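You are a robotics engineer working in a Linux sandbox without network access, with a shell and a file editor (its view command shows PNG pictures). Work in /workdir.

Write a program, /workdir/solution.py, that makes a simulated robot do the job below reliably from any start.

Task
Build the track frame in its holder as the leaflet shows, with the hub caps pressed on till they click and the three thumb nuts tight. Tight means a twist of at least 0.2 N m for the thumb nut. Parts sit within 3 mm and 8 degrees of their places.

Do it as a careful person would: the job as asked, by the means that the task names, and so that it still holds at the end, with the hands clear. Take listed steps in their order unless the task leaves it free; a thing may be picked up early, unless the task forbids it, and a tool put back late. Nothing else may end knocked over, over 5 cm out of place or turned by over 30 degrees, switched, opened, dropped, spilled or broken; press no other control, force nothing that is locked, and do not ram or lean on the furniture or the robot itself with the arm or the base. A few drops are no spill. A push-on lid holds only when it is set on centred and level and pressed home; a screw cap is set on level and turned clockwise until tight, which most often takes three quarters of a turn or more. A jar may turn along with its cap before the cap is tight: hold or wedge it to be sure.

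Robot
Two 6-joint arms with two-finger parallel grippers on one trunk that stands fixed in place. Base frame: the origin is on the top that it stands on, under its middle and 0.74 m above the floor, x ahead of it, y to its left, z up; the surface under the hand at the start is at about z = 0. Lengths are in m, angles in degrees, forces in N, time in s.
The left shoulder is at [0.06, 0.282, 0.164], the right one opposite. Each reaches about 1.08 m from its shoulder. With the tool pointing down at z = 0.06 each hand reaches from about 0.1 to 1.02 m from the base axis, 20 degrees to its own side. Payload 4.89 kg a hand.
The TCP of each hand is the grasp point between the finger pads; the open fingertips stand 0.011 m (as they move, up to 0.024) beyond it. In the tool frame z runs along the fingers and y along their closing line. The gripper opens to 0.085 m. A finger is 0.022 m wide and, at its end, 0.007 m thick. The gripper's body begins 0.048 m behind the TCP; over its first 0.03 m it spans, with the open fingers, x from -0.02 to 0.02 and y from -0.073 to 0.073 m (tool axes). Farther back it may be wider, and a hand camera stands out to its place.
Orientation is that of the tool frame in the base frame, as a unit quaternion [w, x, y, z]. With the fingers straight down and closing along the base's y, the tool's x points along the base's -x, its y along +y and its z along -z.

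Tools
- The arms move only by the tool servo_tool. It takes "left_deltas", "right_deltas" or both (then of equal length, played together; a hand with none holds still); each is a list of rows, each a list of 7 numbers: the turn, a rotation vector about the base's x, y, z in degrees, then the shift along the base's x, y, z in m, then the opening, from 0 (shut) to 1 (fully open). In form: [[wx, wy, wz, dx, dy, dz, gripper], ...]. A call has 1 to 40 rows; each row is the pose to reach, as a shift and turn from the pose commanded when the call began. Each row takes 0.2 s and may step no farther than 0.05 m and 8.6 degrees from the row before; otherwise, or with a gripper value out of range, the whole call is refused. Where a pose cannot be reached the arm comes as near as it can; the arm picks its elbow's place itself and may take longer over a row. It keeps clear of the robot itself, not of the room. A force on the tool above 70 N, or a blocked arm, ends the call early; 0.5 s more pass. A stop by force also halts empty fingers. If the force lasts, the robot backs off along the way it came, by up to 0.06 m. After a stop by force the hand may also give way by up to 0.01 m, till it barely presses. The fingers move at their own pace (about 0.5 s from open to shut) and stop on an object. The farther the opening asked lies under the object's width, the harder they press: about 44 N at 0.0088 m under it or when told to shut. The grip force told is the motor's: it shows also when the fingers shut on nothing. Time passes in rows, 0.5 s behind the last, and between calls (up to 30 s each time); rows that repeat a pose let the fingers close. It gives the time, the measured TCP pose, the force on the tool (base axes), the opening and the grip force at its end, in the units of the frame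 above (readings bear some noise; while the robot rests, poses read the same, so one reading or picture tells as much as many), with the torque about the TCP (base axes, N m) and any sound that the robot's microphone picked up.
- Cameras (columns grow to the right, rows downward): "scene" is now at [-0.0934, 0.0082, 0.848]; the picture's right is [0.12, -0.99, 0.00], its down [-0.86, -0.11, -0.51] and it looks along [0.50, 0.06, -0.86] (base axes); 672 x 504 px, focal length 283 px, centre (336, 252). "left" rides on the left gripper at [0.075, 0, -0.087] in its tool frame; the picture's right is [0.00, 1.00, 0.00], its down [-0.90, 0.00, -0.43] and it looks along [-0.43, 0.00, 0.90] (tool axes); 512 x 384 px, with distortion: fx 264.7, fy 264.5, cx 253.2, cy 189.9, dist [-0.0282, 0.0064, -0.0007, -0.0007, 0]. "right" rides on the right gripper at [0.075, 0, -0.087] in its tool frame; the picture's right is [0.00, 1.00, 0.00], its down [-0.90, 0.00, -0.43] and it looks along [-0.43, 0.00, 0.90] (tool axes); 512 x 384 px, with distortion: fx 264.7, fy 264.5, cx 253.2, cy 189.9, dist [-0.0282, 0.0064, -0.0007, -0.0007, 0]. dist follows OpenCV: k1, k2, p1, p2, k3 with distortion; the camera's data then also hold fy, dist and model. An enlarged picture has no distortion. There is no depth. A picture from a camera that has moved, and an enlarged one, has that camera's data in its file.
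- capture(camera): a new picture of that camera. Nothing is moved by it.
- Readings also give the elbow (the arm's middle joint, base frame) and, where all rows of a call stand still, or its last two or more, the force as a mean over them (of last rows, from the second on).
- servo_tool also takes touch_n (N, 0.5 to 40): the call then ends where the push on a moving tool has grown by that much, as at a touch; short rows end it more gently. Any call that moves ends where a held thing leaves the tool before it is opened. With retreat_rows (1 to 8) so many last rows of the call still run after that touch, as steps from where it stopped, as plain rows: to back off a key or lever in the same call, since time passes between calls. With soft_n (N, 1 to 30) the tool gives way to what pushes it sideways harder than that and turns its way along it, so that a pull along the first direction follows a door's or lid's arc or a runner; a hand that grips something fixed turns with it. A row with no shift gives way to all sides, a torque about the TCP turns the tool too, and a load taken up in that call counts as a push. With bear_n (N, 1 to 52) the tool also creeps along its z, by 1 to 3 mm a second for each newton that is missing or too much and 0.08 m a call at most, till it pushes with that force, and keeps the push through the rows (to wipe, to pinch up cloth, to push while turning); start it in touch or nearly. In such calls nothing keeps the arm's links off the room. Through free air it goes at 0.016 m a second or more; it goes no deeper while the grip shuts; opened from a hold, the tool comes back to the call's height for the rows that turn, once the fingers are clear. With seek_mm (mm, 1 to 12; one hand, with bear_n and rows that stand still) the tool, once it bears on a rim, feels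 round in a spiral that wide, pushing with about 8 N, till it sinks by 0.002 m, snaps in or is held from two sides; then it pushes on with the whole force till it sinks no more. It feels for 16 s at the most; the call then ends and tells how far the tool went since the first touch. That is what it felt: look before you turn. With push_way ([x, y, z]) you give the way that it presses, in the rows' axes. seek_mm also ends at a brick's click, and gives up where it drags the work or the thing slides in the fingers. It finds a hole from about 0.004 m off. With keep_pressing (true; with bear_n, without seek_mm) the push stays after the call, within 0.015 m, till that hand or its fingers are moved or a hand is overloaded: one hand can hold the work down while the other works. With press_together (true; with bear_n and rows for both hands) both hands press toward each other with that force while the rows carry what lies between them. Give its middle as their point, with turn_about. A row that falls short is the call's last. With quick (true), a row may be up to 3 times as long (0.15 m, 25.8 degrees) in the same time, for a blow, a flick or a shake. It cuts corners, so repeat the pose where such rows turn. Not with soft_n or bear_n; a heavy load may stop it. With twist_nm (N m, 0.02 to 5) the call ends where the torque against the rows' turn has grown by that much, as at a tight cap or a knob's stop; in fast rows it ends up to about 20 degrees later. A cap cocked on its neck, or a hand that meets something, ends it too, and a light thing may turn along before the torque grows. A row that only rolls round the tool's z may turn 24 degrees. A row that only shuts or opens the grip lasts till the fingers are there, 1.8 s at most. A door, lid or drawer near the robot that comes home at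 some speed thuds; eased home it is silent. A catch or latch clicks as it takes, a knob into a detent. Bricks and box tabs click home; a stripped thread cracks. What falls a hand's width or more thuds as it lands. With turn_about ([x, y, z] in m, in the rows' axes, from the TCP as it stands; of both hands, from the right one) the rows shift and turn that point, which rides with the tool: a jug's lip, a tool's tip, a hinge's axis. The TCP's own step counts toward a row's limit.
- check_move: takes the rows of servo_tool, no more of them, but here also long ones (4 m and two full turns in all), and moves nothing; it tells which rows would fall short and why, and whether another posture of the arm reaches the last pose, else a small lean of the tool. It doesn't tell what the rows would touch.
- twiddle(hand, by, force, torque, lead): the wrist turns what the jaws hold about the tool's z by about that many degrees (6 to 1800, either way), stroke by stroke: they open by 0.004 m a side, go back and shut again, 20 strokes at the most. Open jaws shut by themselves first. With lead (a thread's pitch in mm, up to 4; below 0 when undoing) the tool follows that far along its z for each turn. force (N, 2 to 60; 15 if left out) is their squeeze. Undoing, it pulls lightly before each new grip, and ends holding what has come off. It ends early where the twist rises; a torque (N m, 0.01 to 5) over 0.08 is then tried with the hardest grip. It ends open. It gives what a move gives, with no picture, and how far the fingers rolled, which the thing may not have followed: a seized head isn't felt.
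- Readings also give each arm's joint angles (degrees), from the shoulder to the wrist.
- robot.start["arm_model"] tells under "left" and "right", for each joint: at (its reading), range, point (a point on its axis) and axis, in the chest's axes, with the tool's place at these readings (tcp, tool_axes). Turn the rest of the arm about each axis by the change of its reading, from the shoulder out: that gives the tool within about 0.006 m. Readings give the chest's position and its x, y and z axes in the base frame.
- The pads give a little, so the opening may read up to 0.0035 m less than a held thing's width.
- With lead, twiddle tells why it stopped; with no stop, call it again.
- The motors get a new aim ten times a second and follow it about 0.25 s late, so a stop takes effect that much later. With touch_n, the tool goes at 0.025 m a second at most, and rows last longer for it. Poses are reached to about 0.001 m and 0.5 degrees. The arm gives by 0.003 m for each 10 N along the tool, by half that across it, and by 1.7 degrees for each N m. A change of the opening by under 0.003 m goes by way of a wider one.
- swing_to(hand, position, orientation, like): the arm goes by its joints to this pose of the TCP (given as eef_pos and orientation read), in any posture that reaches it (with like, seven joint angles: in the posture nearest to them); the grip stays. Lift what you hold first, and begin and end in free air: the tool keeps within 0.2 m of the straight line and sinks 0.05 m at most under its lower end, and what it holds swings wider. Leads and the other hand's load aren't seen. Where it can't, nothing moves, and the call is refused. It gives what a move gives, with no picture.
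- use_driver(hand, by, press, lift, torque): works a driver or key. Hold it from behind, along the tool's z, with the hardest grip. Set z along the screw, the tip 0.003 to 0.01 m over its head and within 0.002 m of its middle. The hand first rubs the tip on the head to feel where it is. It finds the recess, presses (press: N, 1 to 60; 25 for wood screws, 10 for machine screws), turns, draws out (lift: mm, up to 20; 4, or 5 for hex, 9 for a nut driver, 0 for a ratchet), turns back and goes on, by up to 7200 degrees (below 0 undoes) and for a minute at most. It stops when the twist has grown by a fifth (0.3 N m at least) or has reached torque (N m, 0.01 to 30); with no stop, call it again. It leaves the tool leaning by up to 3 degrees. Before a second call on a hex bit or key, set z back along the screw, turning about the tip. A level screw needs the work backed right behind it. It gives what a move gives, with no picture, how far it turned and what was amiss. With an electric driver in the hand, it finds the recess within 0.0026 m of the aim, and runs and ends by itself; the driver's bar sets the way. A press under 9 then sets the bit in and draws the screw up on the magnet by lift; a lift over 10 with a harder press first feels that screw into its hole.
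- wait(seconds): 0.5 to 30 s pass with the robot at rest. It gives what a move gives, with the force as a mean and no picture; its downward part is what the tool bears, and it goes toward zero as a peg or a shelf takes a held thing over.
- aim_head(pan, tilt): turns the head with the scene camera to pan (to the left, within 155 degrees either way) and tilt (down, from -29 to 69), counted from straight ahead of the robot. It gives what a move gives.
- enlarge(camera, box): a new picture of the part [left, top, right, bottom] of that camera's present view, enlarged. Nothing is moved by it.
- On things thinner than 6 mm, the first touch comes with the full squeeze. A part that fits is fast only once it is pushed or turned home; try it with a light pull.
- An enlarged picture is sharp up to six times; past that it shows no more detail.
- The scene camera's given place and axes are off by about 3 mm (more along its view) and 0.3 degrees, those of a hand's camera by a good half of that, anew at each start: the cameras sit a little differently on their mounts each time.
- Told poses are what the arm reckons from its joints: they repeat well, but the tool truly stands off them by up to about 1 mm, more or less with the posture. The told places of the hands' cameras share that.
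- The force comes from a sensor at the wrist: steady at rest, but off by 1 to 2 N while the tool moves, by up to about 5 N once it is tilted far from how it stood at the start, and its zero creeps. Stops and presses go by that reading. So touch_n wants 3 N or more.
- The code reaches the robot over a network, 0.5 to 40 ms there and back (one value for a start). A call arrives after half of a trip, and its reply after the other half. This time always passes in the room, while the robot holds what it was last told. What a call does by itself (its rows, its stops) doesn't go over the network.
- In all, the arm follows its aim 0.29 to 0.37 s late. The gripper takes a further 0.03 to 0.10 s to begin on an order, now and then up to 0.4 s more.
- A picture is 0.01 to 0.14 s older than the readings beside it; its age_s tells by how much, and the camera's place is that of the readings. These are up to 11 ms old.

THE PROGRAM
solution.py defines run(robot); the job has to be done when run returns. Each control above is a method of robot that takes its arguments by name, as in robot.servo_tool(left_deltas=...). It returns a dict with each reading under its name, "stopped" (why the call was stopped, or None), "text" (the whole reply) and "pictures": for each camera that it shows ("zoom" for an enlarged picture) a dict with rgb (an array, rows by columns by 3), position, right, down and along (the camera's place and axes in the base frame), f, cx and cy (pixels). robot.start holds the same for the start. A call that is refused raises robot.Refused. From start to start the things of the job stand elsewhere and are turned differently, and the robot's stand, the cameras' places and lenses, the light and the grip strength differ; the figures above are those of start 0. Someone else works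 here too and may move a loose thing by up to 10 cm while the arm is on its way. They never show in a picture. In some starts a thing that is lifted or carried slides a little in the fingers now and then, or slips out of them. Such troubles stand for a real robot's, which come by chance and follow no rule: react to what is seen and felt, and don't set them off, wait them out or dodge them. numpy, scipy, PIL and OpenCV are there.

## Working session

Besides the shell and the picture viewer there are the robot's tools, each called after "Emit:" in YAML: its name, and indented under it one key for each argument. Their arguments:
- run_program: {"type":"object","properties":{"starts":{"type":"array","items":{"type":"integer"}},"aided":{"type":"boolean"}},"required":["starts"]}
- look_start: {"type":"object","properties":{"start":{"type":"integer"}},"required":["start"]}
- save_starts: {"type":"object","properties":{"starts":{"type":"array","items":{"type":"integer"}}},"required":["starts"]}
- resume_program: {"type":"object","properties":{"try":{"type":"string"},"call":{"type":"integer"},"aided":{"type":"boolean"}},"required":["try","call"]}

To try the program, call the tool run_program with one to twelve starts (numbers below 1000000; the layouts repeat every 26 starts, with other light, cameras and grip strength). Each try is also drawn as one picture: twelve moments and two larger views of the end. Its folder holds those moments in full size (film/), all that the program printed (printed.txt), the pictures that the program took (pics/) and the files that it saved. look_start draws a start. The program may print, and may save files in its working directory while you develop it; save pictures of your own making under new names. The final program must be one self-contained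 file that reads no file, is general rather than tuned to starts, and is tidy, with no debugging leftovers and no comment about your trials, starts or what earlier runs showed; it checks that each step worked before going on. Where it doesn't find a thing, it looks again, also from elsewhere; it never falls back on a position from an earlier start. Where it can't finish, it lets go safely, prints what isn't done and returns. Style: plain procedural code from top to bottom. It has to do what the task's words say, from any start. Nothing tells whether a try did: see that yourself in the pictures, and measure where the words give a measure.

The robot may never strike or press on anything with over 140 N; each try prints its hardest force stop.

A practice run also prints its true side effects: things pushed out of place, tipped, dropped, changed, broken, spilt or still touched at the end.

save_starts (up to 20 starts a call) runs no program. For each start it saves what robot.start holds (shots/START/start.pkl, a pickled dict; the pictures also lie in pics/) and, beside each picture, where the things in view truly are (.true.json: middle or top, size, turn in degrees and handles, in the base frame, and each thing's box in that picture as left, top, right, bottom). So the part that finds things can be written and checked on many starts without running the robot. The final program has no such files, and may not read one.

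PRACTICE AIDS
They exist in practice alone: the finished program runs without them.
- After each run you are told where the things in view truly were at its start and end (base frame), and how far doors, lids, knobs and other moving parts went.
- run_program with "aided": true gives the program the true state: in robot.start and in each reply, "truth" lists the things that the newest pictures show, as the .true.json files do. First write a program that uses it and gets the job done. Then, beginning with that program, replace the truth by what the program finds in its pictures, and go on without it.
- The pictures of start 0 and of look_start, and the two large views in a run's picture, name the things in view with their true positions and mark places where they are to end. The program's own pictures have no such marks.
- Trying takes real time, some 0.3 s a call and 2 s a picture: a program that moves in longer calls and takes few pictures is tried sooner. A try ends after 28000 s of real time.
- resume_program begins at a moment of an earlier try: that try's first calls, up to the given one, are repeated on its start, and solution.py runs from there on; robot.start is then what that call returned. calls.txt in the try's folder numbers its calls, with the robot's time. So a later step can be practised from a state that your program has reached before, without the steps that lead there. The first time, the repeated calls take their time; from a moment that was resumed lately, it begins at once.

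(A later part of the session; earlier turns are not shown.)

```bash
cd /workdir/dev; cat p9_fit.py
```

```text
# ---------------------------------------------------------------- fitting the parts

HOVER = 0.069  # m: the height of a part's foot as it is carried over the pins
NUT_RESTS, TIPS_ON_NUT = 57, 53  # mm: the heights of a nut's foot on the thread's start, and of the fingertips on it
SNUG, TIGHT = 0.11, 0.22  # N m


def held_foot(part):
    """The held part's foot in the tool's frame."""
    middle, axes = part['grip']
    return middle - axes[:, 2] * PARTS[part['kind']]['height'] / 2 * MM


def foot_now(job, hand):
    position, tool = measured(job, hand)
    return position + tool @ held_foot(job['load'][hand])


def held_straight(part):
    axis = part['grip'][1][:, 2]
    return abs(axis[1]) < 0.1 and abs(upright_tilt(axis)) < (26 if part['kind'] == 'plate' else 10)


def standing_at(part, foot, yaws):
    """The poses, one for each yaw, that stand the held part upright with its foot at this place."""
    yaws = np.asarray(yaws, float)
    tilts = np.full(yaws.shape, upright_tilt(part['grip'][1][:, 2]))
    return np.concatenate([foot - tool_axes(yaws, tilts) @ held_foot(part), np.stack([yaws, tilts], -1)], -1)


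def fitting_yaw(job, hand, foot, frame_axes):
    """The yaw at which to fit the held part, and how far the fingers may then open; None if there is no room."""
    part = job['load'][hand]
    spin = yaw_of(frame_axes) - yaw_of(tool_axes(0.0, upright_tilt(part['grip'][1][:, 2])) @ part['grip'][1])
    facing = posture(hand, standing_at(part, foot, [0.0]))['facing'][0]
    yaws = {'plate': [spin], 'sprocket': spin + np.arange(0, 360, 60),
            'nut': [facing + 150]}.get(part['kind'], np.arange(0, 360, 7.5))
    poses, best = standing_at(part, foot, wrap(np.array(yaws))), None
    for play in (0.010, 0.0055):
        room = np.min([room_at(job, hand, backed(poses, back), part['gap'] + play) for back in (0, 0.025, 0.06)], 0)
        worth = np.minimum(room, 0.004) + 0.2 * play - 6e-6 * wrist_turn(hand, aimed(job, hand), poses)
        if room[worth.argmax()] > -0.001 and (best is None or worth.max() > best[0]):
            best = worth.max(), poses[worth.argmax(), 3], play
    return best and best[1:]


def see_load(job, hand):
    """Measures how the part sits in the hand, where it may have slid or turned. Returns whether it was made out."""
    part = job['load'][hand]
    kind, shape, (position, tool) = part['kind'], PARTS[part['kind']], measured(job, hand)
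    middle, axes = position + tool @ part['grip'][0], tool @ part['grip'][1]
    if kind == 'plate':
        views, turns = [look(job, hand), look_at(job, hand, middle, 0.05)], tool.T * ((1,), (2,), (1,))
    else:
        views, turns = [look_at(job, hand, middle, shape['radius'] * MM + 0.012)], tool.T[:2] * ((0.7,), (3,))
    shifts = tool.T * ((0.001,), (0.0005,), (0.0015,))
    start, _ = best_place(views, shape, middle, axes, tool.T[:2] * ((0.003,), (0.001,)), 0.0003)
    fit = fit_body(views, shape, start, axes, shifts, turns)
    if fit['share'] < 0.7:
        most = 40 if shape['grip'] > 50 else 92
        tries = [(*best_place(views, shape, middle, own, tool.T * ((0.012,), (0.001,), (0.012,)), 0.0005), own)
                 for own in (turn(tool[:, 1], lean) @ axes for lean in range(-most, most + 1, 4))]
        fits = [fit_body(views, shape, start, own, shifts, turns) for start, _, own in best_few(tries, 6)]
        fit = max([dict(fit, share=fit['share'] + 0.05)] + fits, key=lambda found: found['share'])
    fit = right_way_up(views, dict(fit, kind=kind))
    if kind == 'sprocket':
        fits = [fit_body(views, HEX_BORE, fit['middle'], fit['axes'] @ turn(UP, spin), shifts * 0.2,
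                         [fit['axes'][:, 2] * 6]) for spin in range(0, 60, 6)]
        fit = dict(fit, axes=max(fits, key=lambda found: found['share'])['axes'])
    if fit['share'] > 0.45:
        hold(job, hand, part, fit['middle'], fit['axes'])
    return fit['share'] > 0.45


def see_pins(job, hand, pin):
    """The frame's place and axes as this hand sees them by the pin, or by all pins for the plate."""
    origin, axes = job['frame']
    if pin in PIN_TOPS:
        top = frame_point(job, pin, PIN_TOPS[pin])
        views = [look_at(job, hand, top, 0.012)]
        starts = [best_place(views, PIN, top, axes, LEVEL * span, 0.0002)[0] for span in (0.002, 0.005)]
        near, far = (fit_body(views, PIN, start, axes, LEVEL * 0.001, (), (0.5, 0.35, 0.3)) for start in starts)
        fit = far if far['share'] > max(near['share'] + 0.15, 0.7) else near
        fit['middle'] = fit['middle'] - top + origin
    else:
        views = [look(job, hand), look_at(job, hand, frame_point(job, (0, 0), 52), 0.06)]
        for view in views:
            view['blocks'] = view['blocks'] + [part_solid(job['load'][hand])]
        fit = fit_body(views, PINS, origin, axes, LEVEL * 0.001, [UP * 0.3], (1.5, 1.0, 0.7, 0.5, 0.35))
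    return (fit['middle'], fit['axes']) if fit['share'] > 0.5 else (origin, axes)


def lower_onto(job, hand, place, yaw, top, seat):
    """Slides the held part down its pin, feeling for the hole where it misses. Returns whether it got down."""
    part = job['load'][hand]
    kind, wheel = part['kind'], part['kind'] in ('idler', 'sprocket')
    above, entered, home = (standing_at(part, place + UP * z * MM, yaw)
                            for z in (top + 2.5, max(39 if wheel else top - 3, seat), seat - 2))
    level = standing_at(part, place + UP * HOVER, yaw)
    for leg in (line(aimed(job, hand), level, 0.02), line(level, above, 0.02)):
        if drive(job, hand, leg):
            return False
        mend_aim(job, hand)
    if kind == 'plate':
        entered = standing_at(part, place + UP * 0.047, yaw)
    drive(job, hand, np.vstack([line(above, entered, 0.0012), line(entered, home, 0.004)]),
          touch_n=8 if kind == 'nut' else 14)
    for attempt in range(4):
        if not still_held(job, hand):
            return False
        foot = foot_now(job, hand)
        if np.linalg.norm((foot - place)[:2]) > 0.005:
            return False
        if foot[2] < (seat + (1.7 if kind == 'nut' else max(2.5, (top - seat) / 6))) * MM:
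            return True
        if attempt == (3 if kind == 'sprocket' else 1):
            return False
        if kind == 'sprocket' and foot[2] < 0.044 and attempt != 1:
            sweeps = np.concatenate([np.arange(0, 12, 1.5), np.arange(12, -12, -1.5),
                                     np.arange(-12, 1, 1.5)]) * (1 + attempt)
            for some in np.array_split(sweeps, 8):
                drive(job, hand, standing_at(part, foot_now(job, hand), yaw + some), bear_n=8)
                if foot_now(job, hand)[2] < foot[2] - 0.002:
                    break
        drive(job, hand, [aimed(job, hand)] * 2, bear_n=10, seek_mm=4)
    return False


def is_seated(job, hand, part, place, seat):
    """Looks whether the part that was just let go sits at its height on its pin."""
    shape = PARTS[part['kind']]
    middle = place + UP * (seat + shape['height'] / 2) * MM
    axes = job['frame'][1]
    views = [look_at(job, hand, middle, shape.get('radius', 70) * MM + 0.012)]
    start, _ = best_place(views, shape, middle, axes, np.diag((0.0006, 0.0006, 0.002)), 0.0003)
    fit = fit_body(views, shape, start, axes, np.diag((0.0004, 0.0004, 0.002)),
                   np.eye(3) * 0.5 if part['kind'] == 'plate' else ())
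    part.update(middle=middle, axes=axes)
    if fit['share'] > 0.5 and abs(fit['middle'][2] - middle[2]) < 0.0022:
        return True
    if part['kind'] == 'plate':
        fit = fit_plate(job, hand, part)
    else:
        if go_to_see(job, [hand], middle, 0.19, unlike=views[0]['eye']):
            views.append(look_at(job, hand, middle, shape['radius'] * MM + 0.024))
        fit = fit_any_way(job, views, middle + UP * 0.008, [part['kind']])
    if (fit['share'] > 0.45 and np.linalg.norm(fit['middle'] - middle) < 0.0028
            and angle_between(fit['axes'][:, 2], UP) < 7):
        return True
    part.update(middle=fit['middle'], axes=fit['axes'])
    job['dropped'].add(part['kind'])
    return False


def clicked(job):
    return 'snap' in job['sounds'] or 'click' in job['sounds']


def press_cap(job, hand, cap):
    """Presses the cap home with the shut fingers. Returns whether it has clicked."""
    top = cap['middle'] + UP * PARTS['cap']['height'] / 2 * MM
    job['gap'][hand] = 0
    for yaw in aimed(job, hand)[3] + np.array((0, 60, -60, 120, -120)):
        pose = np.array([*(top + UP * tip_beyond(0)), yaw, 0])
        if go(job, hand, moved(pose, UP * 0.012)):
            continue
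        drive(job, hand, line(aimed(job, hand), moved(pose, -UP * 0.004), 0.003), touch_n=5)
        for force in (20, 35, 50):
            drive(job, hand, [aimed(job, hand)] * 5, bear_n=force)
            if clicked(job):
                break
        drive(job, hand, line(aimed(job, hand), moved(pose, UP * 0.045), 0.02))
        if clicked(job):
            break
    return clicked(job)


def rolled(pose, degrees, step, sink=0.0):
    """Poses that roll the hand clockwise about its fingers, and sink as a thread does."""
    count = int(np.ceil(abs(degrees) / step))
    return pose + np.arange(1, count + 1)[:, None] / count * np.array([0, 0, -sink, -degrees, 0])


def regrip(job, hand, start):
    """Opens the fingers round a nut, turns the hand back to where its strokes start and shuts them again.

    Returns the torque that the wrist reads with open fingers.
    """
    set_gap(job, hand, 0.034)
    drive(job, hand, line(aimed(job, hand), np.array([*start[:3], aimed(job, hand)[3], 0])))
    idle, back = reading(job, hand, 'moment')[2], (start[3] - aimed(job, hand)[3]) % 360
    if 5 < back < 340:
        drive(job, hand, rolled(aimed(job, hand), -back, 23))
    mend_aim(job, hand)
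    idle = (idle + reading(job, hand, 'moment')[2]) / 2
    set_gap(job, hand, 0)
    return idle


def has_nut(job, hand):
    return reading(job, hand, 'finger_gap') > 0.0235


def full_stroke(job, hand, start):
    """Turns the nut as far as the wrist goes; on a snug nut the fingers slip. Returns the twist at the end."""
    idle = regrip(job, hand, start)
    if has_nut(job, hand):
        drive(job, hand, rolled(aimed(job, hand), 299, 23, 0.0006))
    return reading(job, hand, 'moment')[2] - idle


def bears_twist(job, hand, start, pace):
    """Turns the nut by pace degrees a row till the twist is that of a tight nut. Returns whether it got there."""
    more = max(TIGHT + regrip(job, hand, start) - reading(job, hand, 'moment')[2], 0.05)
    stopped = has_nut(job, hand) and drive(job, hand, rolled(aimed(job, hand), 40 * pace, pace), twist_nm=more)
    return 'torque' in (stopped or '')


def screw_down(job, hand):
    """Runs the held nut down its stud and tightens it, stroke by stroke. Returns whether it bore the twist asked for.

    A weak grip needs more strokes. The stop at that twist turns the hand back a little, so full strokes follow it.
    """
    nut, foot, yaw = job['load'][hand], foot_now(job, hand), aimed(job, hand)[3]
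    first = standing_at(nut, foot, yaw - np.linspace(8, 296, 37))
    drive(job, hand, moved(first, -UP * np.linspace(0.0003, 0.0012, 37)[:, None]), twist_nm=0.15)
    if not still_held(job, hand):
        return False
    start = np.array([*foot_now(job, hand)[:2], TIPS_ON_NUT * MM + tip_beyond(nut['gap']), yaw, 0])
    weak, snug, tight = int(reading(job, hand, 'finger_force') < 35), 0, False
    let_go(job, hand, 0.008, 0.0)
    for _ in range(20):
        snug += full_stroke(job, hand, start) > SNUG
        if snug >= 4 + 2 * weak or not has_nut(job, hand):
            break
    for pace in (1, 3, 7, 7):
        if tight or not has_nut(job, hand):
            break
        tight = bears_twist(job, hand, start, pace)
        for _ in range(1 + weak if tight else 2):
            full_stroke(job, hand, start)
    set_gap(job, hand, 0.036)
    back_off(job, hand, 0.05)
    return tight


def fit_on(job, hand, pin, seat):
    """Takes the held part to its pin and fits it. Returns whether it is in place; the hand may still hold it if not."""
    part = job['load'][hand]
    kind, frame = part['kind'], job['frame']
    if not held_straight(part):
        return False
    part['tried by'], job['sounds'] = part.get('tried by', []) + [hand], ''
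    for _ in range(3):
        place = frame_point(job, pin, 0)
        way = fitting_yaw(job, hand, place + UP * seat * MM, frame[1])
        if way is None:
            return False
        aside = frame[1][:, 0] * 0.058 if kind == 'plate' else heading(way[0]) * (PARTS[kind]['radius'] + 4) * MM
        stopped = go(job, hand, standing_at(part, place + aside + UP * HOVER, way[0]))
        if not still_held(job, hand) or stopped or not see_load(job, hand):
            return False
        frame = see_pins(job, hand, pin)
        place = frame[0] + frame[1] @ np.array([*pin, 0]) * MM
        exact = fitting_yaw(job, hand, place + UP * seat * MM, frame[1])
        if exact is None or not held_straight(part):
            return False
        if wrist_turn(hand, aimed(job, hand), standing_at(part, place, exact[0]))[0] > 40:
            continue
        if lower_onto(job, hand, place, exact[0], PIN_TOPS.get(pin, 60), NUT_RESTS if kind == 'nut' else seat):
            break
        if still_held(job, hand):
            shift(job, hand, UP * max(HOVER - foot_now(job, hand)[2], 0.002), 0.004)
        if not still_held(job, hand):
            return False
    else:
        return False
    if kind == 'nut':
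        part['fast'] = screw_down(job, hand)
    else:
        let_go(job, hand, exact[1])
    if not any(part is other for other in job['parts']) or not is_seated(job, hand, part, place, seat):
        return False
    if kind == 'cap':
        part['fast'] = press_cap(job, hand, part)
    part['fitted'] = 1 + sum('fitted' in other for other in job['parts'])
    return True


# ---------------------------------------------------------------- the job

def next_part(job, kind):
    """The loose part of this kind to take next: one that has strayed onto the holder, else the freest one."""
    choices = []
    for part in (part for part in loose_parts(job) if part['kind'] == kind):
        solids = STAND + [part_solid(other) for other in loose_parts(job) if other is not part]
        room = min(from_solid(part['middle'], solid) for solid in solids)
        near = 0.4 * np.linalg.norm(part['middle'] - base_of(job['active']))
        cost = (near + 20 * max(0.06 - room, 0) + (not part['sure']) + 2 * part.get('failures', 0)
                - 5 * on_holder(job, part))
        choices.append((cost, part))
    return min(choices, key=lambda choice: choice[0], default=(0, None))[1]


def make_room(job, part):
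    """Moves the nearest loose part, if there is one close by, away from a part that is hard to grasp."""
    gaps = [(from_solid(other['middle'], part_solid(part)) - PARTS[other['kind']]['radius'] * MM, other)
            for other in loose_round_parts(job) if other is not part]
    gap, other = min(gaps, key=lambda pair: pair[0], default=(1.0, None))
    hand = pick_up(job, other) if gap < 0.05 else None
    if hand:
        set_down(job, hand)


def do_step(job, kind, pin, seat):
    """Fits a part of this kind on its pin, whatever it takes to find it and stand it up. Returns whether it did."""
    fruitless = 0
    for _ in range(16):
        if any(job['load'].values()) or fruitless > 2:
            break
        if job['lost'] and lacking(job, kind):
            survey(job)
        search(job, kind)
        part = next_part(job, kind)
        hand = part and pick_up(job, part)
        if part is None:
            job.update(lost=True, barren=[])
            fruitless += 1
        elif hand is None:
            part['failures'] = part.get('failures', 0) + 1
            if part['failures'] >= 2 and any(part is other for other in job['parts']):
                make_room(job, part)
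        elif fit_on(job, hand, pin, seat):
            return True
        elif job['load'][hand]:
            set_down(job, hand)
    return False


def get_bearings(job):
    """Finds the frame, and by its pins how the three cameras sit. Returns whether that worked."""
    for pan in (0.0, 12.0, -12.0):
        chart = scene_map(job, pan)
        job['frame'] = seen = find_frame(chart)
        if seen is not None:
            find_fixtures(job, chart)
            if all(calibrate(job, hand) or calibrate(job, hand) for hand in SIDE):
                job['mount']['scene'] = job['frame'][0] - seen[0]
                return True
    return False


def new_job(robot):
    job = dict(robot=robot, reply=robot.start, aim={}, readings={}, lens={}, active='left', lost=False,
               gap=dict.fromkeys(SIDE, FULL_GAP), load=dict.fromkeys(SIDE),
               mount={name: np.zeros(3) for name in (*SIDE, 'scene')},
               frame=None, room=STAND, leaflet=[], board=[], rests=[], parts=[], barren=[], dropped=set(), sounds='')
    for hand in SIDE:
        lose_aim(job, hand)
        view, (position, tool) = as_view(robot.start['pictures'][hand]), measured(job, hand)
        job['lens'][hand] = dict(view, eye=(view['eye'] - position) @ tool, axes=tool.T @ view['axes'])
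    return job


def run(robot):
    job, left = new_job(robot), list(STEPS)
    try:
        if get_bearings(job):
            survey(job, keep=True)
            while left and do_step(job, *left[0]):
                if left.pop(0)[0] == 'plate':
                    survey(job, keep=True)
    except robot.Refused as refusal:
        print('The robot refused a move:', refusal)
    for hand in sorted(SIDE, key=lambda hand: hand != job['active']):
        if still_held(job, hand):
            set_down(job, hand)
        park(job, hand)
    faults = [f'{kind} at {pin} not fitted' for kind, pin, _ in left]
    faults += [f"a {part['kind']} is not fast" for part in job['parts']
               if 'fitted' in part and not part.get('fast', True)]
    print('Not done: ' + '; '.join(faults) if faults else 'The track frame is built.')
```

```bash
cd /workdir/dev; cat p4_move.py; cat ed.py
```

```text
# ---------------------------------------------------------------- moving
# job is a dict with all that is known: the robot and its last reply, for each hand the pose that it is
# told to hold (aim), its opening and its load, and the solids and parts on the table.

STAND = HEAD_POST + [drum(base_of(hand), 0.076, 0.025) for hand in SIDE]
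PARKED = {hand: np.array([0.45, 0.39 * side, 0.45, 0, 0]) for hand, side in SIDE.items()}
GIVE = 0.0004  # m that the arm yields for each N


def call(job, tool, **arguments):
    """Calls one of the robot's tools and notes what the microphone picked up."""
    reply = getattr(job['robot'], tool)(**arguments)
    job['sounds'] += str(reply.get('heard') or '')
    return reply


def reading(job, hand, name):
    return np.array(job['reply'][f'{hand}_{name}'])


def measured(job, hand):
    w, x, y, z = reading(job, hand, 'orientation')
    return reading(job, hand, 'eef_pos'), Rotation.from_quat([x, y, z, w]).as_matrix()


def aimed(job, hand):
    position, axes = job['aim'][hand]
    return np.array([*position, *Rotation.from_matrix(axes @ DOWN).as_euler('ZYX', degrees=True)[:2]])


def lose_aim(job, hand, give=0.0):
    """After a stop the pose that the arm holds is known from readings alone."""
    position, axes = measured(job, hand)
    job['aim'][hand], job['readings'][hand] = (position - give, axes), 1


def mend_aim(job, hand):
    """Each move in free air lands with its own small error, so the readings are averaged."""
    job['readings'][hand] += 1
    share = 1 / job['readings'][hand]
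    (position, axes), (read, read_axes) = job['aim'][hand], measured(job, hand)
    job['aim'][hand] = position + share * (read - position), turn(rotvec(read_axes @ axes.T), share) @ axes


def drive(job, hand, poses, **options):
    """Plays the poses as rows. Returns why the arm stopped early, or None."""
    for first in range(0, len(poses), 40):
        some = np.array(poses[first:first + 40])
        position, axes = job['aim'][hand]
        goals = tool_axes(some[:, 3], some[:, 4])
        turns = rotvec(goals @ axes.T)
        for before, here in zip(turns, turns[1:]):
            if np.linalg.norm(here - before) > 180:
                here *= 1 - 360 / np.linalg.norm(here)
        rows = np.column_stack([turns, some[:, :3] - position,
                                np.full(len(some), min(job['gap'][hand] / FULL_GAP, 1.0))])
        job['reply'] = call(job, 'servo_tool', **{hand + '_deltas': rows.tolist()}, **options)
        job['aim'][hand] = some[-1, :3], goals[-1]
        give = GIVE * reading(job, hand, 'force')
        if job['reply']['stopped']:
            lose_aim(job, hand)
            return job['reply']['stopped']
        if 'bear_n' in options:
            lose_aim(job, hand, give * UP)
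        elif np.linalg.norm(measured(job, hand)[0] - some[-1, :3]) > 0.002 + np.linalg.norm(give):
            lose_aim(job, hand)
            return 'fell short'
    return None


def line(start, goal, step=0.045, swing=8.0):
    """Evenly spaced poses after start, up to goal."""
    change = goal - start
    change[3] = wrap(change[3])
    count = np.ceil(max(np.linalg.norm(change[:3]) / step, np.linalg.norm(change[3:]) / swing, 1))
    return start + np.arange(1, count + 1)[:, None] / count * change


def sweep(hand, start, goal, step=0.045, swing=8.0):
    """Like line, but round the arm's base, and turning the way that the last joint allows."""
    ends, base = np.array([start, goal]), base_of(hand)
    facing = posture(hand, ends)['facing']
    ends[:, 3] = facing + wrap(ends[:, 3] - facing)
    out = ends[:, :3] - base
    ends[:, 0], ends[:, 1] = np.hypot(out[:, 0], out[:, 1]), np.arctan2(out[:, 1], out[:, 0])
    change = ends[1] - ends[0]
    length = np.linalg.norm(change[:3] * (1, ends[:, 0].max(), 1))
    count = np.ceil(max(length / step, np.linalg.norm(change[3:]) / swing, 1))
    poses = ends[0] + np.arange(1, count + 1)[:, None] / count * change
    poses[:, :2] = base[:2] + poses[:, :1] * np.column_stack([np.cos(poses[:, 1]), np.sin(poses[:, 1])])
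    return poses


def moved(pose, shift):
    return np.concatenate([pose[..., :3] + shift, pose[..., 3:]], -1)


def backed(pose, distance):
    """The pose drawn back along the fingers."""
    return moved(pose, -distance * tool_axes(pose[..., 3], pose[..., 4])[..., 2])


def raised(pose, level):
    return backed(pose, max(level - pose[2], 0) / np.cos(np.radians(pose[4])))


def part_solid(part):
    shape = PARTS[part['kind']]
    if part['kind'] == 'plate':
        return part['middle'], part['axes'], np.array(shape['size']) / 2 * MM
    return part['middle'], part['axes'][:, 2], np.array([shape['radius'], shape['height'] / 2]) * MM


def arm_links(hand, pose):
    """The links of an arm at this pose, with one more for its gripper."""
    return posture(hand, pose[None])['links'] + [(backed(pose[None], 0.11)[:, :3],
                                                  backed(pose[None], 0.04)[:, :3], 0.085)]


def frame_point(job, pin, height):
    return job['frame'][0] + job['frame'][1] @ np.array([*pin, height]) * MM


def fixed_solids(job):
    solids = job['room'] + job['leaflet'] + job['board'] + job['rests']
    if job['frame'] is not None:
        solids += [placed(box, *job['frame']) for box in HOLDER]
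        solids += [drum(frame_point(job, pin, 0), 0.003, top * MM) for pin, top in PIN_TOPS.items()]
    return solids


def room_at(job, hand, poses, gap=None, without=None, other=None):
    """The room at these poses for the hand with its load, or else for the bare hand with this opening.

    The other arm is taken to be parked unless its pose is given.
    """
    load = job['load'][hand]
    points = load['points'] if load and gap is None else None
    if gap is None:
        gap = load['gap'] if load else max(job['gap'][hand], reading(job, hand, 'finger_gap'))
    solids = fixed_solids(job) + [part_solid(part) for part in job['parts'] if part is not without and part is not load]
    others = arm_links(OTHER[hand], PARKED[OTHER[hand]] if other is None else other)
    return free_room(hand, poses, gap, solids, others, points)


def route(job, hand, goal):
    """Legs of poses that lead to the goal clear of everything, as low as may be; None if there are none."""
    start, other, load = aimed(job, hand), aimed(job, OTHER[hand]), job['load'][hand]
    needs = np.minimum(room_at(job, hand, np.array([start, goal]), other=other) - 0.001, 0.007)
    if needs[1] < -0.001:
        return None
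    if np.linalg.norm(start[:2] - goal[:2]) < 0.03 and np.abs(wrap(start[3:] - goal[3:])).max() < 12:
        if room_at(job, hand, line(start, goal, 0.008), other=other).min() >= max(needs.min(), 0):
            return [line(start, goal)]
    hang = max(0.024, load['points'][:, 2].max() if load and load['kind'] != 'plate' else 0)
    levels = hang + np.array((0.038, 0.052, 0.069, 0.09, 0.12, 0.16, 0.22, 0.29))
    chance = np.random.default_rng(0)
    for trial in range(250):
        level = levels[trial] if trial < len(levels) else chance.uniform(levels[0], 0.13 + trial * 0.001)
        stops = [raised(start, level), raised(goal, level)]
        if trial >= len(levels):
            if trial % 3 == 0:
                stops[0] = moved(start, UP * max(level - start[2], 0))
            direct = sweep(hand, *stops)
            via = direct[chance.integers(len(direct))] + chance.normal(size=5) * (0.07, 0.07, 0.03, 25, 8)
            via[2], via[4] = max(via[2], level), via[4] * chance.uniform()
            stops.insert(1, via)
        fine = np.vstack([sweep(hand, a, b, 0.012, 4.0) for a, b in zip(stops, stops[1:])])
        if any(room_at(job, hand, some, other=other).min() < 0.007 for some in (fine[::4], fine)):
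            continue
        if (np.abs(np.diff(posture(hand, fine)['roll'])) > 30).any():
            continue
        if all(room_at(job, hand, line(a, b, 0.01), other=other).min() >= need
               for (a, b), need in zip(((start, stops[0]), (stops[-1], goal)), needs)):
            legs = [(start, stops[0])] + list(zip(stops, stops[1:])) + [(stops[-1], goal)]
            return [line(a, b) if k in (0, len(legs) - 1) else sweep(hand, a, b)
                    for k, (a, b) in enumerate(legs) if np.abs(a - b).max() > 1e-4]
    return None


def ease_off(job, hand):
    """Takes an arm a small step away from the end of a joint's range, or from the robot's body."""
    start, steps = aimed(job, hand), np.diag((0.005, 0.005, 0.005, 12, 6))[::-1]
    poses = moved(start + np.vstack([size * steps for size in (1, -1, 2, -2, 4, -4)]), UP * 0.002)
    room = room_at(job, hand, poses, other=aimed(job, OTHER[hand]))
    good = (room > 0) & (wrist_turn(hand, start, poses) < 60) & (poses[:, 2] > start[2])
    for pose in poses[good][np.argsort(-room[good], kind='stable')]:
        if drive(job, hand, line(aimed(job, hand), pose)) != 'fell short':
            break


def travel(job, hand, goal):
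    """Takes the hand through free air to the goal. Returns None, or why it is not there."""
    for again in (False, True):
        if again or not posture(hand, aimed(job, hand)[None])['reaches'][0]:
            ease_off(job, hand)
        legs, stopped = route(job, hand, np.array(goal, float)), None
        if legs is None:
            return 'no way'
        for leg in legs:
            stopped = drive(job, hand, np.vstack([leg, leg[-1]]) if leg is legs[-1] else leg)
            if stopped:
                break
            mend_aim(job, hand)
        if stopped != 'fell short':
            break
    return stopped


def park(job, hand):
    if np.linalg.norm(aimed(job, hand)[:3] - PARKED[hand][:3]) > 0.01:
        travel(job, hand, PARKED[hand])


def go(job, hand, goal):
    """Like travel, with the other arm out of the way."""
    park(job, OTHER[hand])
    job['active'] = hand
    return travel(job, hand, goal)


def shift(job, hand, by, step=0.045, **options):
    start = aimed(job, hand)
    return drive(job, hand, line(start, moved(start, by), step), **options)


def back_off(job, hand, distance):
    """Draws the hand back along its fingers, and lets it come to rest."""
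    poses = line(aimed(job, hand), backed(aimed(job, hand), distance), 0.02)
    drive(job, hand, np.vstack([poses, poses[-1]]))
    mend_aim(job, hand)


def set_gap(job, hand, gap):
    """Opens or shuts the fingers where the hand stands, and returns the gap that they reach."""
    job['gap'][hand] = gap
    drive(job, hand, [aimed(job, hand)] * 2)
    return float(reading(job, hand, 'finger_gap'))
import re
def sub(f,a,b):
    s=open(f).read(); assert s.count(a)==1,(f,a[:60],s.count(a)); open(f,'w').write(s.replace(a,b))
def func(f,name,new):
    s=open(f).read(); m=re.search(r'^def %s\(.*?(?=^\n\n|\Z)'%name,s,re.S|re.M); assert m,name
    open(f,'w').write(s[:m.start()]+new.lstrip('\n')+s[m.end():])
```

```bash
cd /workdir/dev; cat p8_grasp.py; cat zz_debug.py
```

```text
# ---------------------------------------------------------------- picking up and setting down
# A held part has its 'grip' (middle and axes in the tool's frame), the fingers' 'gap' and its 'points'.

TILTS = (-35.0, 55.0)
LOOK_BACK = 0.07


def upright_tilt(axis):
    """The tilt of the tool at which an axis, given in the tool's frame, points up."""
    return float(np.degrees(np.arctan2(axis[0], -axis[2])))


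def possible_tilt(tilt):
    return TILTS[0] - 5 < wrap(tilt) < TILTS[1] + 5


def holds_across(part):
    """Holds with the pads on a part's sides: rows of a point, yaw, tilt, offset, depth, width and cost.

    Best is a hold along the part's axis. Next comes one from which it can be set down upright, then lying.
    """
    shape, plate, rows = PARTS[part['kind']], part['kind'] == 'plate', []
    half = (shape['height'] - shape['tip']) / 2 * MM
    offsets = ((22, 0), (-22, 0.02)) if plate else ((0, 0), (4, 0.2), (-4, 0.2), (8, 0.35), (-8, 0.35))
    depths = ((1, 0), (0.6, 0.2), (0.2, 0.4), (-0.1, 0.6))[:3 + plate]
    for sign in (1, -1) if shape['either_way'] and part['axes'][2, 2] < 0.3 else (1,):
        axis = part['axes'][:, 2] * sign
        centre = part['middle'] + axis * shape['tip'] / 2 * MM
        own = yaw_of(part['axes']) + 90 if plate else np.degrees(np.arctan2(axis[1], axis[0]))
        for yaw in np.concatenate([[own, own + 180], [] if plate else np.arange(-180.0, 180, 10)]):
            ahead, aside, up = axis @ turn(UP, yaw)
            lean = np.degrees(np.arctan2(ahead, up))
            if abs(aside) > (0.35 if plate else 0.14) or abs(aside) > 0.03 and abs(up) < 0.8:
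                continue
            for tilt in {float(np.clip(np.round(lean, 1), *TILTS)), -35, -24, -12, 0, 12, 24, 35, 45, 55}:
                left = wrap(tilt - lean)
                cost = (0 if abs(left) < 2 else 1 + abs(left) / 100 if possible_tilt(left)
                        else 2.5 if possible_tilt(left + 90) or possible_tilt(left - 90) else 3.5)
                if not plate or abs(left) <= 25:
                    rows += [(*centre, yaw, tilt, offset * MM, depth * half, shape['grip'] * MM,
                              cost + more + worse + 2 * abs(aside))
                             for (offset, more), (depth, worse) in product(offsets, depths)]
    return rows


def holds_by_ends(part):
    """Like holds_across, with the pads on the ends of a round part that lies: these only serve to move it."""
    shape, axis = PARTS[part['kind']], part['axes'][:, 2]
    if part['kind'] == 'plate' or abs(axis[2]) >= 0.2:
        return []
    own = np.degrees(np.arctan2(axis[1], axis[0]))
    return [(*part['middle'], own + side + skew, tilt, offset * MM, depth * shape['radius'] * MM, shape['height'] * MM,
             3 + abs(skew) / 20 + abs(tilt) / 100 + abs(offset) / 20 + 0.6 - depth)
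            for side, skew, tilt, offset, depth
            in product((90, -90), (0, 10, -10), (0, -20, 20, 35), (0, 8, -8), (0.6, 0.2, -0.2))]


def grasp_choices(part):
    """Ways to grasp a part, as rows of the pose, the part's width, the opening and a cost."""
    rows = np.array(holds_across(part) + holds_by_ends(part), float)
    if not len(rows):
        return np.zeros((0, 8))
    beyond = np.array([tip_beyond(width) for width in rows[:, 7]]) - rows[:, 6]
    axes = tool_axes(rows[:, 3], rows[:, 4])
    rows[:, :3] -= axes[:, :, 0] * rows[:, 5:6] + axes[:, :, 2] * beyond[:, None]
    tips = rows[:, 2] + axes[:, 2, 2] * (beyond + rows[:, 6]) - 0.011 * np.abs(axes[:, 2, 0])
    rows = rows[tips > 0.001]
    return np.vstack([np.column_stack([rows[:, :5], rows[:, 7], rows[:, 7] + play, rows[:, 8] + worse])
                      for play, worse in ((0.016, 0), (0.007, 0.25))])


def alike_grasps(one, other):
    """Whether two grasps (hand, pose) are much the same."""
    return one[0] == other[0] and np.abs(wrap(one[1] - other[1])[3:]).max() <= 25


def best_grasps(job, part):
    """A few grasps that have room, the best first: (cost, hand, pose, width, opening)."""
    choices, found = grasp_choices(part), []
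    for cost in np.unique(np.round(choices[:, 7], 1)):
        if found and cost > min(grasp[0] for grasp in found):
            break
        level = choices[np.round(choices[:, 7], 1) == cost]
        for hand, (width, gap) in ((hand, pair) for hand in SIDE for pair in np.unique(level[:, 5:7], axis=0)):
            rows = level[(level[:, 5] == width) & (level[:, 6] == gap)]
            room = room_at(job, hand, rows[:, :5], gap, part)
            for back, opening, less in ((0, width, 0), (0.03, gap, 0), (LOOK_BACK, gap, 0.006)):
                rows, room = rows[room > 0.0012], room[room > 0.0012]
                if len(rows):
                    room = np.minimum(room, room_at(job, hand, backed(rows[:, :5], back), opening, part) - less)
            far = np.linalg.norm(part['middle'] - base_of(hand)) + 0.8 * part.get('tried by', []).count(hand)
            for row, free in zip(rows[room > 0.0012], room[room > 0.0012]):
                effort = (0.06 * (hand != job['active']) + max(far - 0.55, 0)
                          + 0.0006 * abs(wrap(row[3] - aimed(job, hand)[3])))
                effort += 0.4 * sum(alike_grasps((hand, row[:5]), failed) for failed in part.get('failed grasps', []))
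                found.append((row[7] + 60 * max(0.008 - free, 0) + effort, hand, row[:5], width, gap))
    found.sort(key=lambda grasp: grasp[0])
    few = []
    for grasp in found:
        if len(few) < 4 and not any(alike_grasps(grasp[1:3], other[1:3]) for other in few):
            few.append(grasp)
    return few


def reach_over(job, part):
    """Takes a hand to just short of its grasp on the part. Returns the hand, the grasp's pose and width, or None."""
    for _, hand, pose, width, gap in best_grasps(job, part):
        job['gap'][hand] = gap
        if go(job, hand, backed(pose, LOOK_BACK)) is None:
            return hand, pose, width
    return None


def hold(job, hand, part, middle, axes):
    """Notes where the part sits in the hand."""
    position, tool = measured(job, hand)
    part.update(middle=middle, axes=axes, grip=((middle - position) @ tool, tool.T @ axes))
    part.update(gap=float(reading(job, hand, 'finger_gap')), points=(part_points(part) - position) @ tool)
    job['load'][hand] = part


def still_held(job, hand):
    """Whether the hand still has its load. If not, the part has to be found again."""
    part = job['load'][hand]
    if part and ('left the tool' in (job['reply']['stopped'] or '')
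                 or reading(job, hand, 'finger_gap') < 0.45 * part['gap']):
        job['load'][hand], job['lost'] = None, True
        job['gap'][hand] = float(reading(job, hand, 'finger_gap')) + 0.004
        job['dropped'].add(part['kind'])
        job['barren'] = []
        forget(job, part)
    return job['load'][hand] is not None


def pick_up(job, part):
    """Looks at the part from close by, grasps it and lifts it. Returns the hand that holds it, or None."""
    kind, ready = part['kind'], reach_over(job, part)
    hand = ready[0] if ready else go_to_see(job, SIDE, part['middle'], 0.19)
    if hand is None or not examine(job, hand, part) or part['kind'] != kind:
        return None
    ready = reach_over(job, part)
    if ready is None:
        return None
    hand, pose, width = ready
    drive(job, hand, line(aimed(job, hand), backed(pose, 0.035)))
    drive(job, hand, line(aimed(job, hand), pose, 0.005), touch_n=7)
    opening = job['gap'][hand]
    gap = set_gap(job, hand, 0) if np.linalg.norm(measured(job, hand)[0] - pose[:3]) < 0.003 else opening
    if 0.72 * width - 0.001 < gap < width + 0.004:
        position, tool = measured(job, hand)
        axes = part['axes']
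        if kind != 'plate' and abs(axes[:, 2] @ tool[:, 1]) < 0.7:
            axis = unit(axes[:, 2] - tool[:, 1] * (axes[:, 2] @ tool[:, 1]))
            flip = PARTS[kind]['either_way'] and not possible_tilt(upright_tilt(axis @ tool))
            axes = axes_along(-axis if flip else axis)
        hold(job, hand, part, part['middle'] - tool[:, 1] * ((part['middle'] - position) @ tool[:, 1]), axes)
        shift(job, hand, UP * 0.012)
        return hand if still_held(job, hand) else None
    set_gap(job, hand, opening)
    drive(job, hand, line(aimed(job, hand), backed(pose, LOOK_BACK), 0.02))
    part['failed grasps'] = part.get('failed grasps', []) + [(hand, pose)]
    part['misses'] = part.get('misses', 0) + (gap < 0.5 * width)
    if part['misses'] >= 3:
        dismiss(job, part)
    return None


def let_go(job, hand, play, back=0.06):
    """Opens the hand by play and draws it back along the fingers. Returns the part that it held."""
    part = job['load'][hand]
    position, tool = measured(job, hand)
    part.update(middle=position + tool @ part['grip'][0], axes=tool @ part['grip'][1], examined=False, score=0.8)
    job['gap'][hand], job['load'][hand] = part['gap'] + play, None
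    drive(job, hand, [np.concatenate([position, aimed(job, hand)[3:]])] * 3)
    back_off(job, hand, back)
    return part


def free_spots(job, hand, radius):
    """Places on the bare table within easy reach, first those with room, near the hand and new to its load."""
    x, y = MAP_X[::20, ::20], MAP_Y[::20, ::20]
    far = np.hypot(x - base_of(hand)[0], y - base_of(hand)[1])
    good = (under(table_box(job), -0.08) & ~job['unseen'])[::20, ::20] & (far > 0.32) & (far < 0.68) & (x > 0.18)
    good &= np.hypot(x - base_of(OTHER[hand])[0], y - base_of(OTHER[hand])[1]) > 0.3
    spots = np.column_stack([x[good], y[good], np.zeros(good.sum())])
    solids = fixed_solids(job) + [part_solid(part) for part in job['parts'] if part is not job['load'][hand]]
    room = np.min([from_solid(spots, solid) for solid in solids], 0) - radius
    cost = np.linalg.norm(spots - aimed(job, hand)[:3], axis=1) + 12 * np.maximum(0.055 - room, 0)
    cost += sum(0.3 * (np.linalg.norm(spots - place, axis=1) < 0.1) for place in job['load'][hand].get('rested', []))
    return spots[room > 0.012][np.argsort(cost[room > 0.012])]


def ways_down(job, hand, tilt):
    """Poses with this tilt that rest the held part on a free spot, the handiest first."""
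    part = job['load'][hand]
    yaws = aimed(job, hand)[3] + np.array((0, 30, -30, 60, -60, 90, -90, 120, -120, 150, -150, 180.0))
    angles = np.column_stack([yaws, np.full(len(yaws), tilt)])
    axes, gap = tool_axes(*angles.T), part['gap'] + 0.014
    height = max(-(part['points'] @ axes[0][2]).min(), 0.001 - (tool_points(part['gap'])[0] @ axes[0][2]).min())
    for spot in free_spots(job, hand, PARTS[part['kind']].get('radius', 112) * MM)[:90:3]:
        poses = np.column_stack([(spot - axes @ part['grip'][0])[:, :2], np.full(len(yaws), height), angles])
        room = np.min([room_at(job, hand, moved(poses, UP * 0.002), gap), room_at(job, hand, moved(poses, UP * 0.02)),
                       room_at(job, hand, backed(poses, 0.03), gap), room_at(job, hand, backed(poses, 0.06), gap)], 0)
        yield from poses[room > 0.008][:4]


def easy_to_retake(job, hand, pose):
    """Whether the held part, set down at this pose, leaves the hand room for one of the best grasps on it."""
    part, tool = job['load'][hand], tool_axes(*pose[3:])
    choices = grasp_choices(dict(part, middle=pose[:3] + tool @ part['grip'][0], axes=tool @ part['grip'][1]))
    poses = choices[choices[:, 7] < choices[:, 7].min(initial=9) + 0.6, :5]
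    return len(poses) and np.min([room_at(job, hand, backed(poses, back), part['gap'] + 0.016)
                                  for back in (0, LOOK_BACK)], 0).max() > 0.007


def set_down(job, hand):
    """Sets the held part on a free spot: upright if the wrist can turn it so, else on its side."""
    part = job['load'][hand]
    axis, turns = part['grip'][1][:, 2], (0, 180, 90, -90) if PARTS[part['kind']]['either_way'] else (0, 90, -90, 180)
    tilt = next(wrap(way) for way in upright_tilt(axis) + np.array(turns) if possible_tilt(way))
    tilt = 0.0 if abs(axis[1]) > 0.7 else float(np.clip(tilt, *TILTS))
    for choosy in (True, False):
        poses = (pose for pose in ways_down(job, hand, tilt) if not choosy or easy_to_retake(job, hand, pose))
        for pose in islice(poses, 10):
            stopped = go(job, hand, moved(pose, UP * 0.02))
            if not stopped:
                drive(job, hand, line(aimed(job, hand), moved(pose, -UP * 0.001), 0.003), touch_n=4)
            if not still_held(job, hand):
                return
            if not stopped:
                let_go(job, hand, 0.014)
                part['rested'] = part.get('rested', []) + [part['middle']]
                return


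# ======== development only ========
import pickle, time, traceback
_LOG=open('log.txt','w'); _REC=[]; _J={}
def _say(*a):
    j=_J.get('job'); t=j['reply'].get('clock',0) if j else 0
    print('%6.1f'%t,'#%d'%len(_REC),*a,file=_LOG,flush=True)
def _mm(v): return np.round(np.asarray(v,float)*1000,1).tolist()
def _p(part): return '%s%s%s'%(part['kind'],_mm(part['middle']),'' if part['axes'][2,2]>.997 else np.round(part['axes'][:,2],2).tolist())+('' if part.get('sure',1) else '?')
def _wrap(name,show):
    f=globals()[name]
    def g(*a,**k):
        t=time.process_time(); r=f(*a,**k)
        try:
            s=show(r,*a,**k)
            if s is not None: _say(name,s,'cpu%.1f'%(time.process_time()-t) if time.process_time()-t>3 else '')
        except Exception as e: _say(name,'showfail',repr(e))
        return r
    globals()[name]=g
class _Robot:
    def __init__(s,r): s._r=r; s.start=r.start; s.Refused=r.Refused
    def __getattr__(s,name):
        f=getattr(s._r,name)
        def g(**k):
            r=f(**k); q={x:y for x,y in r.items() if x not in('pictures','arm_model')}
            q['pictures']={c:{x:y for x,y in p.items() if x!='rgb'} for c,p in r.get('pictures',{}).items()}
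            _REC.append((name,k,q))
            if r.get('heard'): _say('SOUND',name,r['heard'])
            return r
        return g
def _drv(r,job,hand,poses,**o):
    if r or o or len(poses)==13 and job['gap'][hand]==0 and not job['load'][hand]: return '%s %s %s F%s M%s g%.1f %s %s'%(hand[0],o,_mm(measured(job,hand)[0]),reading(job,hand,'force').tolist(),reading(job,hand,'moment').tolist(),1e3*reading(job,hand,'finger_gap'),'foot%s'%_mm(foot_now(job,hand)-job['frame'][0]) if job['load'][hand] else 'yaw%.0f'%aimed(job,hand)[3],(r or '')[:90])
_wrap('drive',_drv)
_wrap('travel',lambda r,job,hand,goal:'%s %s %s'%(hand[0],np.round(goal,3).tolist(),r) if r else None)
_wrap('calibrate',lambda r,job,hand:'%s %s mount%s frame%s yaw%.2f'%(hand,r,_mm(job['mount'][hand]),_mm(job['frame'][0]),yaw_of(job['frame'][1])))
def missing_kinds(job): return [k for k in PARTS if lacking(job,k)]
_wrap('survey',lambda r,job,**k:'missing%s '%missing_kinds(job)+' '.join(_p(p) for p in loose_parts(job)))
_wrap('go_to_see',lambda r,job,hands,place,*a,**k:'%s %s %s'%(r,_mm(place),r and np.round(aimed(job,r),2).tolist()))
_wrap('update_parts',lambda r,job,*a,**k:'n%d missing%s unsure %s'%(len(job['parts']),missing_kinds(job),[_p(p) for p in loose_parts(job) if not p['sure']]) if missing_kinds(job) or len(job['parts'])!=18 else None)
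_wrap('fit_standing',lambda r,job,views,part,kind:'%s share%.2f n%d moved%s'%(_p(r),r['share'],r['count'],_mm(r['middle']-part['middle'])))
_wrap('fit_any_way',lambda r,*a:'%s share%.2f n%d'%(_p(r),r['share'],r['count']))
_wrap('fit_plate',lambda r,*a:'%s yaw%.2f share%.2f n%d'%(_p(r),yaw_of(r['axes']),r['share'],r['count']))
_wrap('reach_over',lambda r,job,part:'%s %s'%(_p(part),r and (r[0],np.round(r[1],3).tolist(),round(job['gap'][r[0]],3))))
_wrap('pick_up',lambda r,job,part:'%s %s %s'%(part['kind'],r,r and (_mm(part['grip'][0]),'gap%.1f'%(part['gap']*1e3))))
_LAST={}
_fb=fit_body
def fit_body(*a,**k):
    _LAST['fit']=r=_fb(*a,**k); return r
_wrap('see_load',lambda r,job,hand:'%s grip%s axis%s share%.2f gap%.1f'%(r,_mm(job['load'][hand]['grip'][0]),np.round(np.degrees(job['load'][hand]['grip'][1][:2,2]),1).tolist(),_LAST['fit']['share'],1e3*job['load'][hand]['gap']))
_wrap('see_pins',lambda r,job,hand,pin:'%s d%s yaw%.2f share%.2f n%d'%(pin,_mm(r[0]-job['frame'][0]),yaw_of(r[1]),_LAST['fit']['share'],_LAST['fit']['count']))
_wrap('fitting_yaw',lambda r,*a:'None' if r is None else None)
_wrap('is_seated',lambda r,job,hand,part,place,seat:'%s d%s share%.2f'%(r,_mm(_LAST['fit']['middle']-place-UP*(seat+PARTS[part['kind']]['height']/2)*MM),_LAST['fit']['share']))
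_wrap('examine',lambda r,job,hand,part:None if r else 'DISMISSED '+_p(part)); _wrap('make_room',lambda r,*a:'')
_wrap('bears_twist',lambda r,job,hand,start,pace:'%s pace%s force%.0f'%(r,pace,reading(job,hand,'finger_force'))); _wrap('ease_off',lambda r,job,hand:str(np.round(aimed(job,hand),3).tolist()))
_wrap('press_cap',lambda r,*a:str(r)); _wrap('screw_down',lambda r,*a:str(r)); _wrap('set_down',lambda r,job,hand:str(job['load'][hand] is None))
_wrap('do_step',lambda r,job,*a:'%s %s ================'%(a,r))
def _dump(job,tag):
    import gzip
    j={k:v for k,v in job.items() if k not in('robot','before','lens','reply')}; j['reply']={k:v for k,v in job['reply'].items() if k!='pictures'}
    j['lens']={h:{k:(v if k!='rgb' else np.zeros_like(v)) for k,v in l.items() if k in('rgb','eye','axes','f','centre')} for h,l in job['lens'].items()}
    _JOBS[len(_REC),tag]=gzip.compress(pickle.dumps(j),1)
_JOBS={}
def _pre(name):
    f=globals()[name]
    def g(job,*a,**k):
        _dump(job,name); return f(job,*a,**k)
    globals()[name]=g
for _n in ('pick_up','fit_on','set_down','examine','survey'): _pre(_n)
_nj=new_job
def new_job(robot):
    _J['job']=j=_nj(robot); return j
_run=run
def run(robot):
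    try: _run(_Robot(robot))
    except Exception:
        _say(traceback.format_exc()); print(traceback.format_exc()[-600:])
    finally:
        s=dict(robot.start); pickle.dump((s,_REC),open('rec.pkl','wb')); pickle.dump(_JOBS,open('jobs.pkl','wb'))
```

```bash
cd /workdir; ls runs/026* | head -30
```

```text
runs/026_start16:
calls.txt
film
film.png
jobs.pkl
log.txt
pics
printed.txt
rec.pkl
solution.py

runs/026_start28:
calls.txt
film
film.png
jobs.pkl
log.txt
pics
printed.txt
rec.pkl
solution.py

runs/026_start61:
calls.txt
film
film.png
jobs.pkl
log.txt
pics
printed.txt
```

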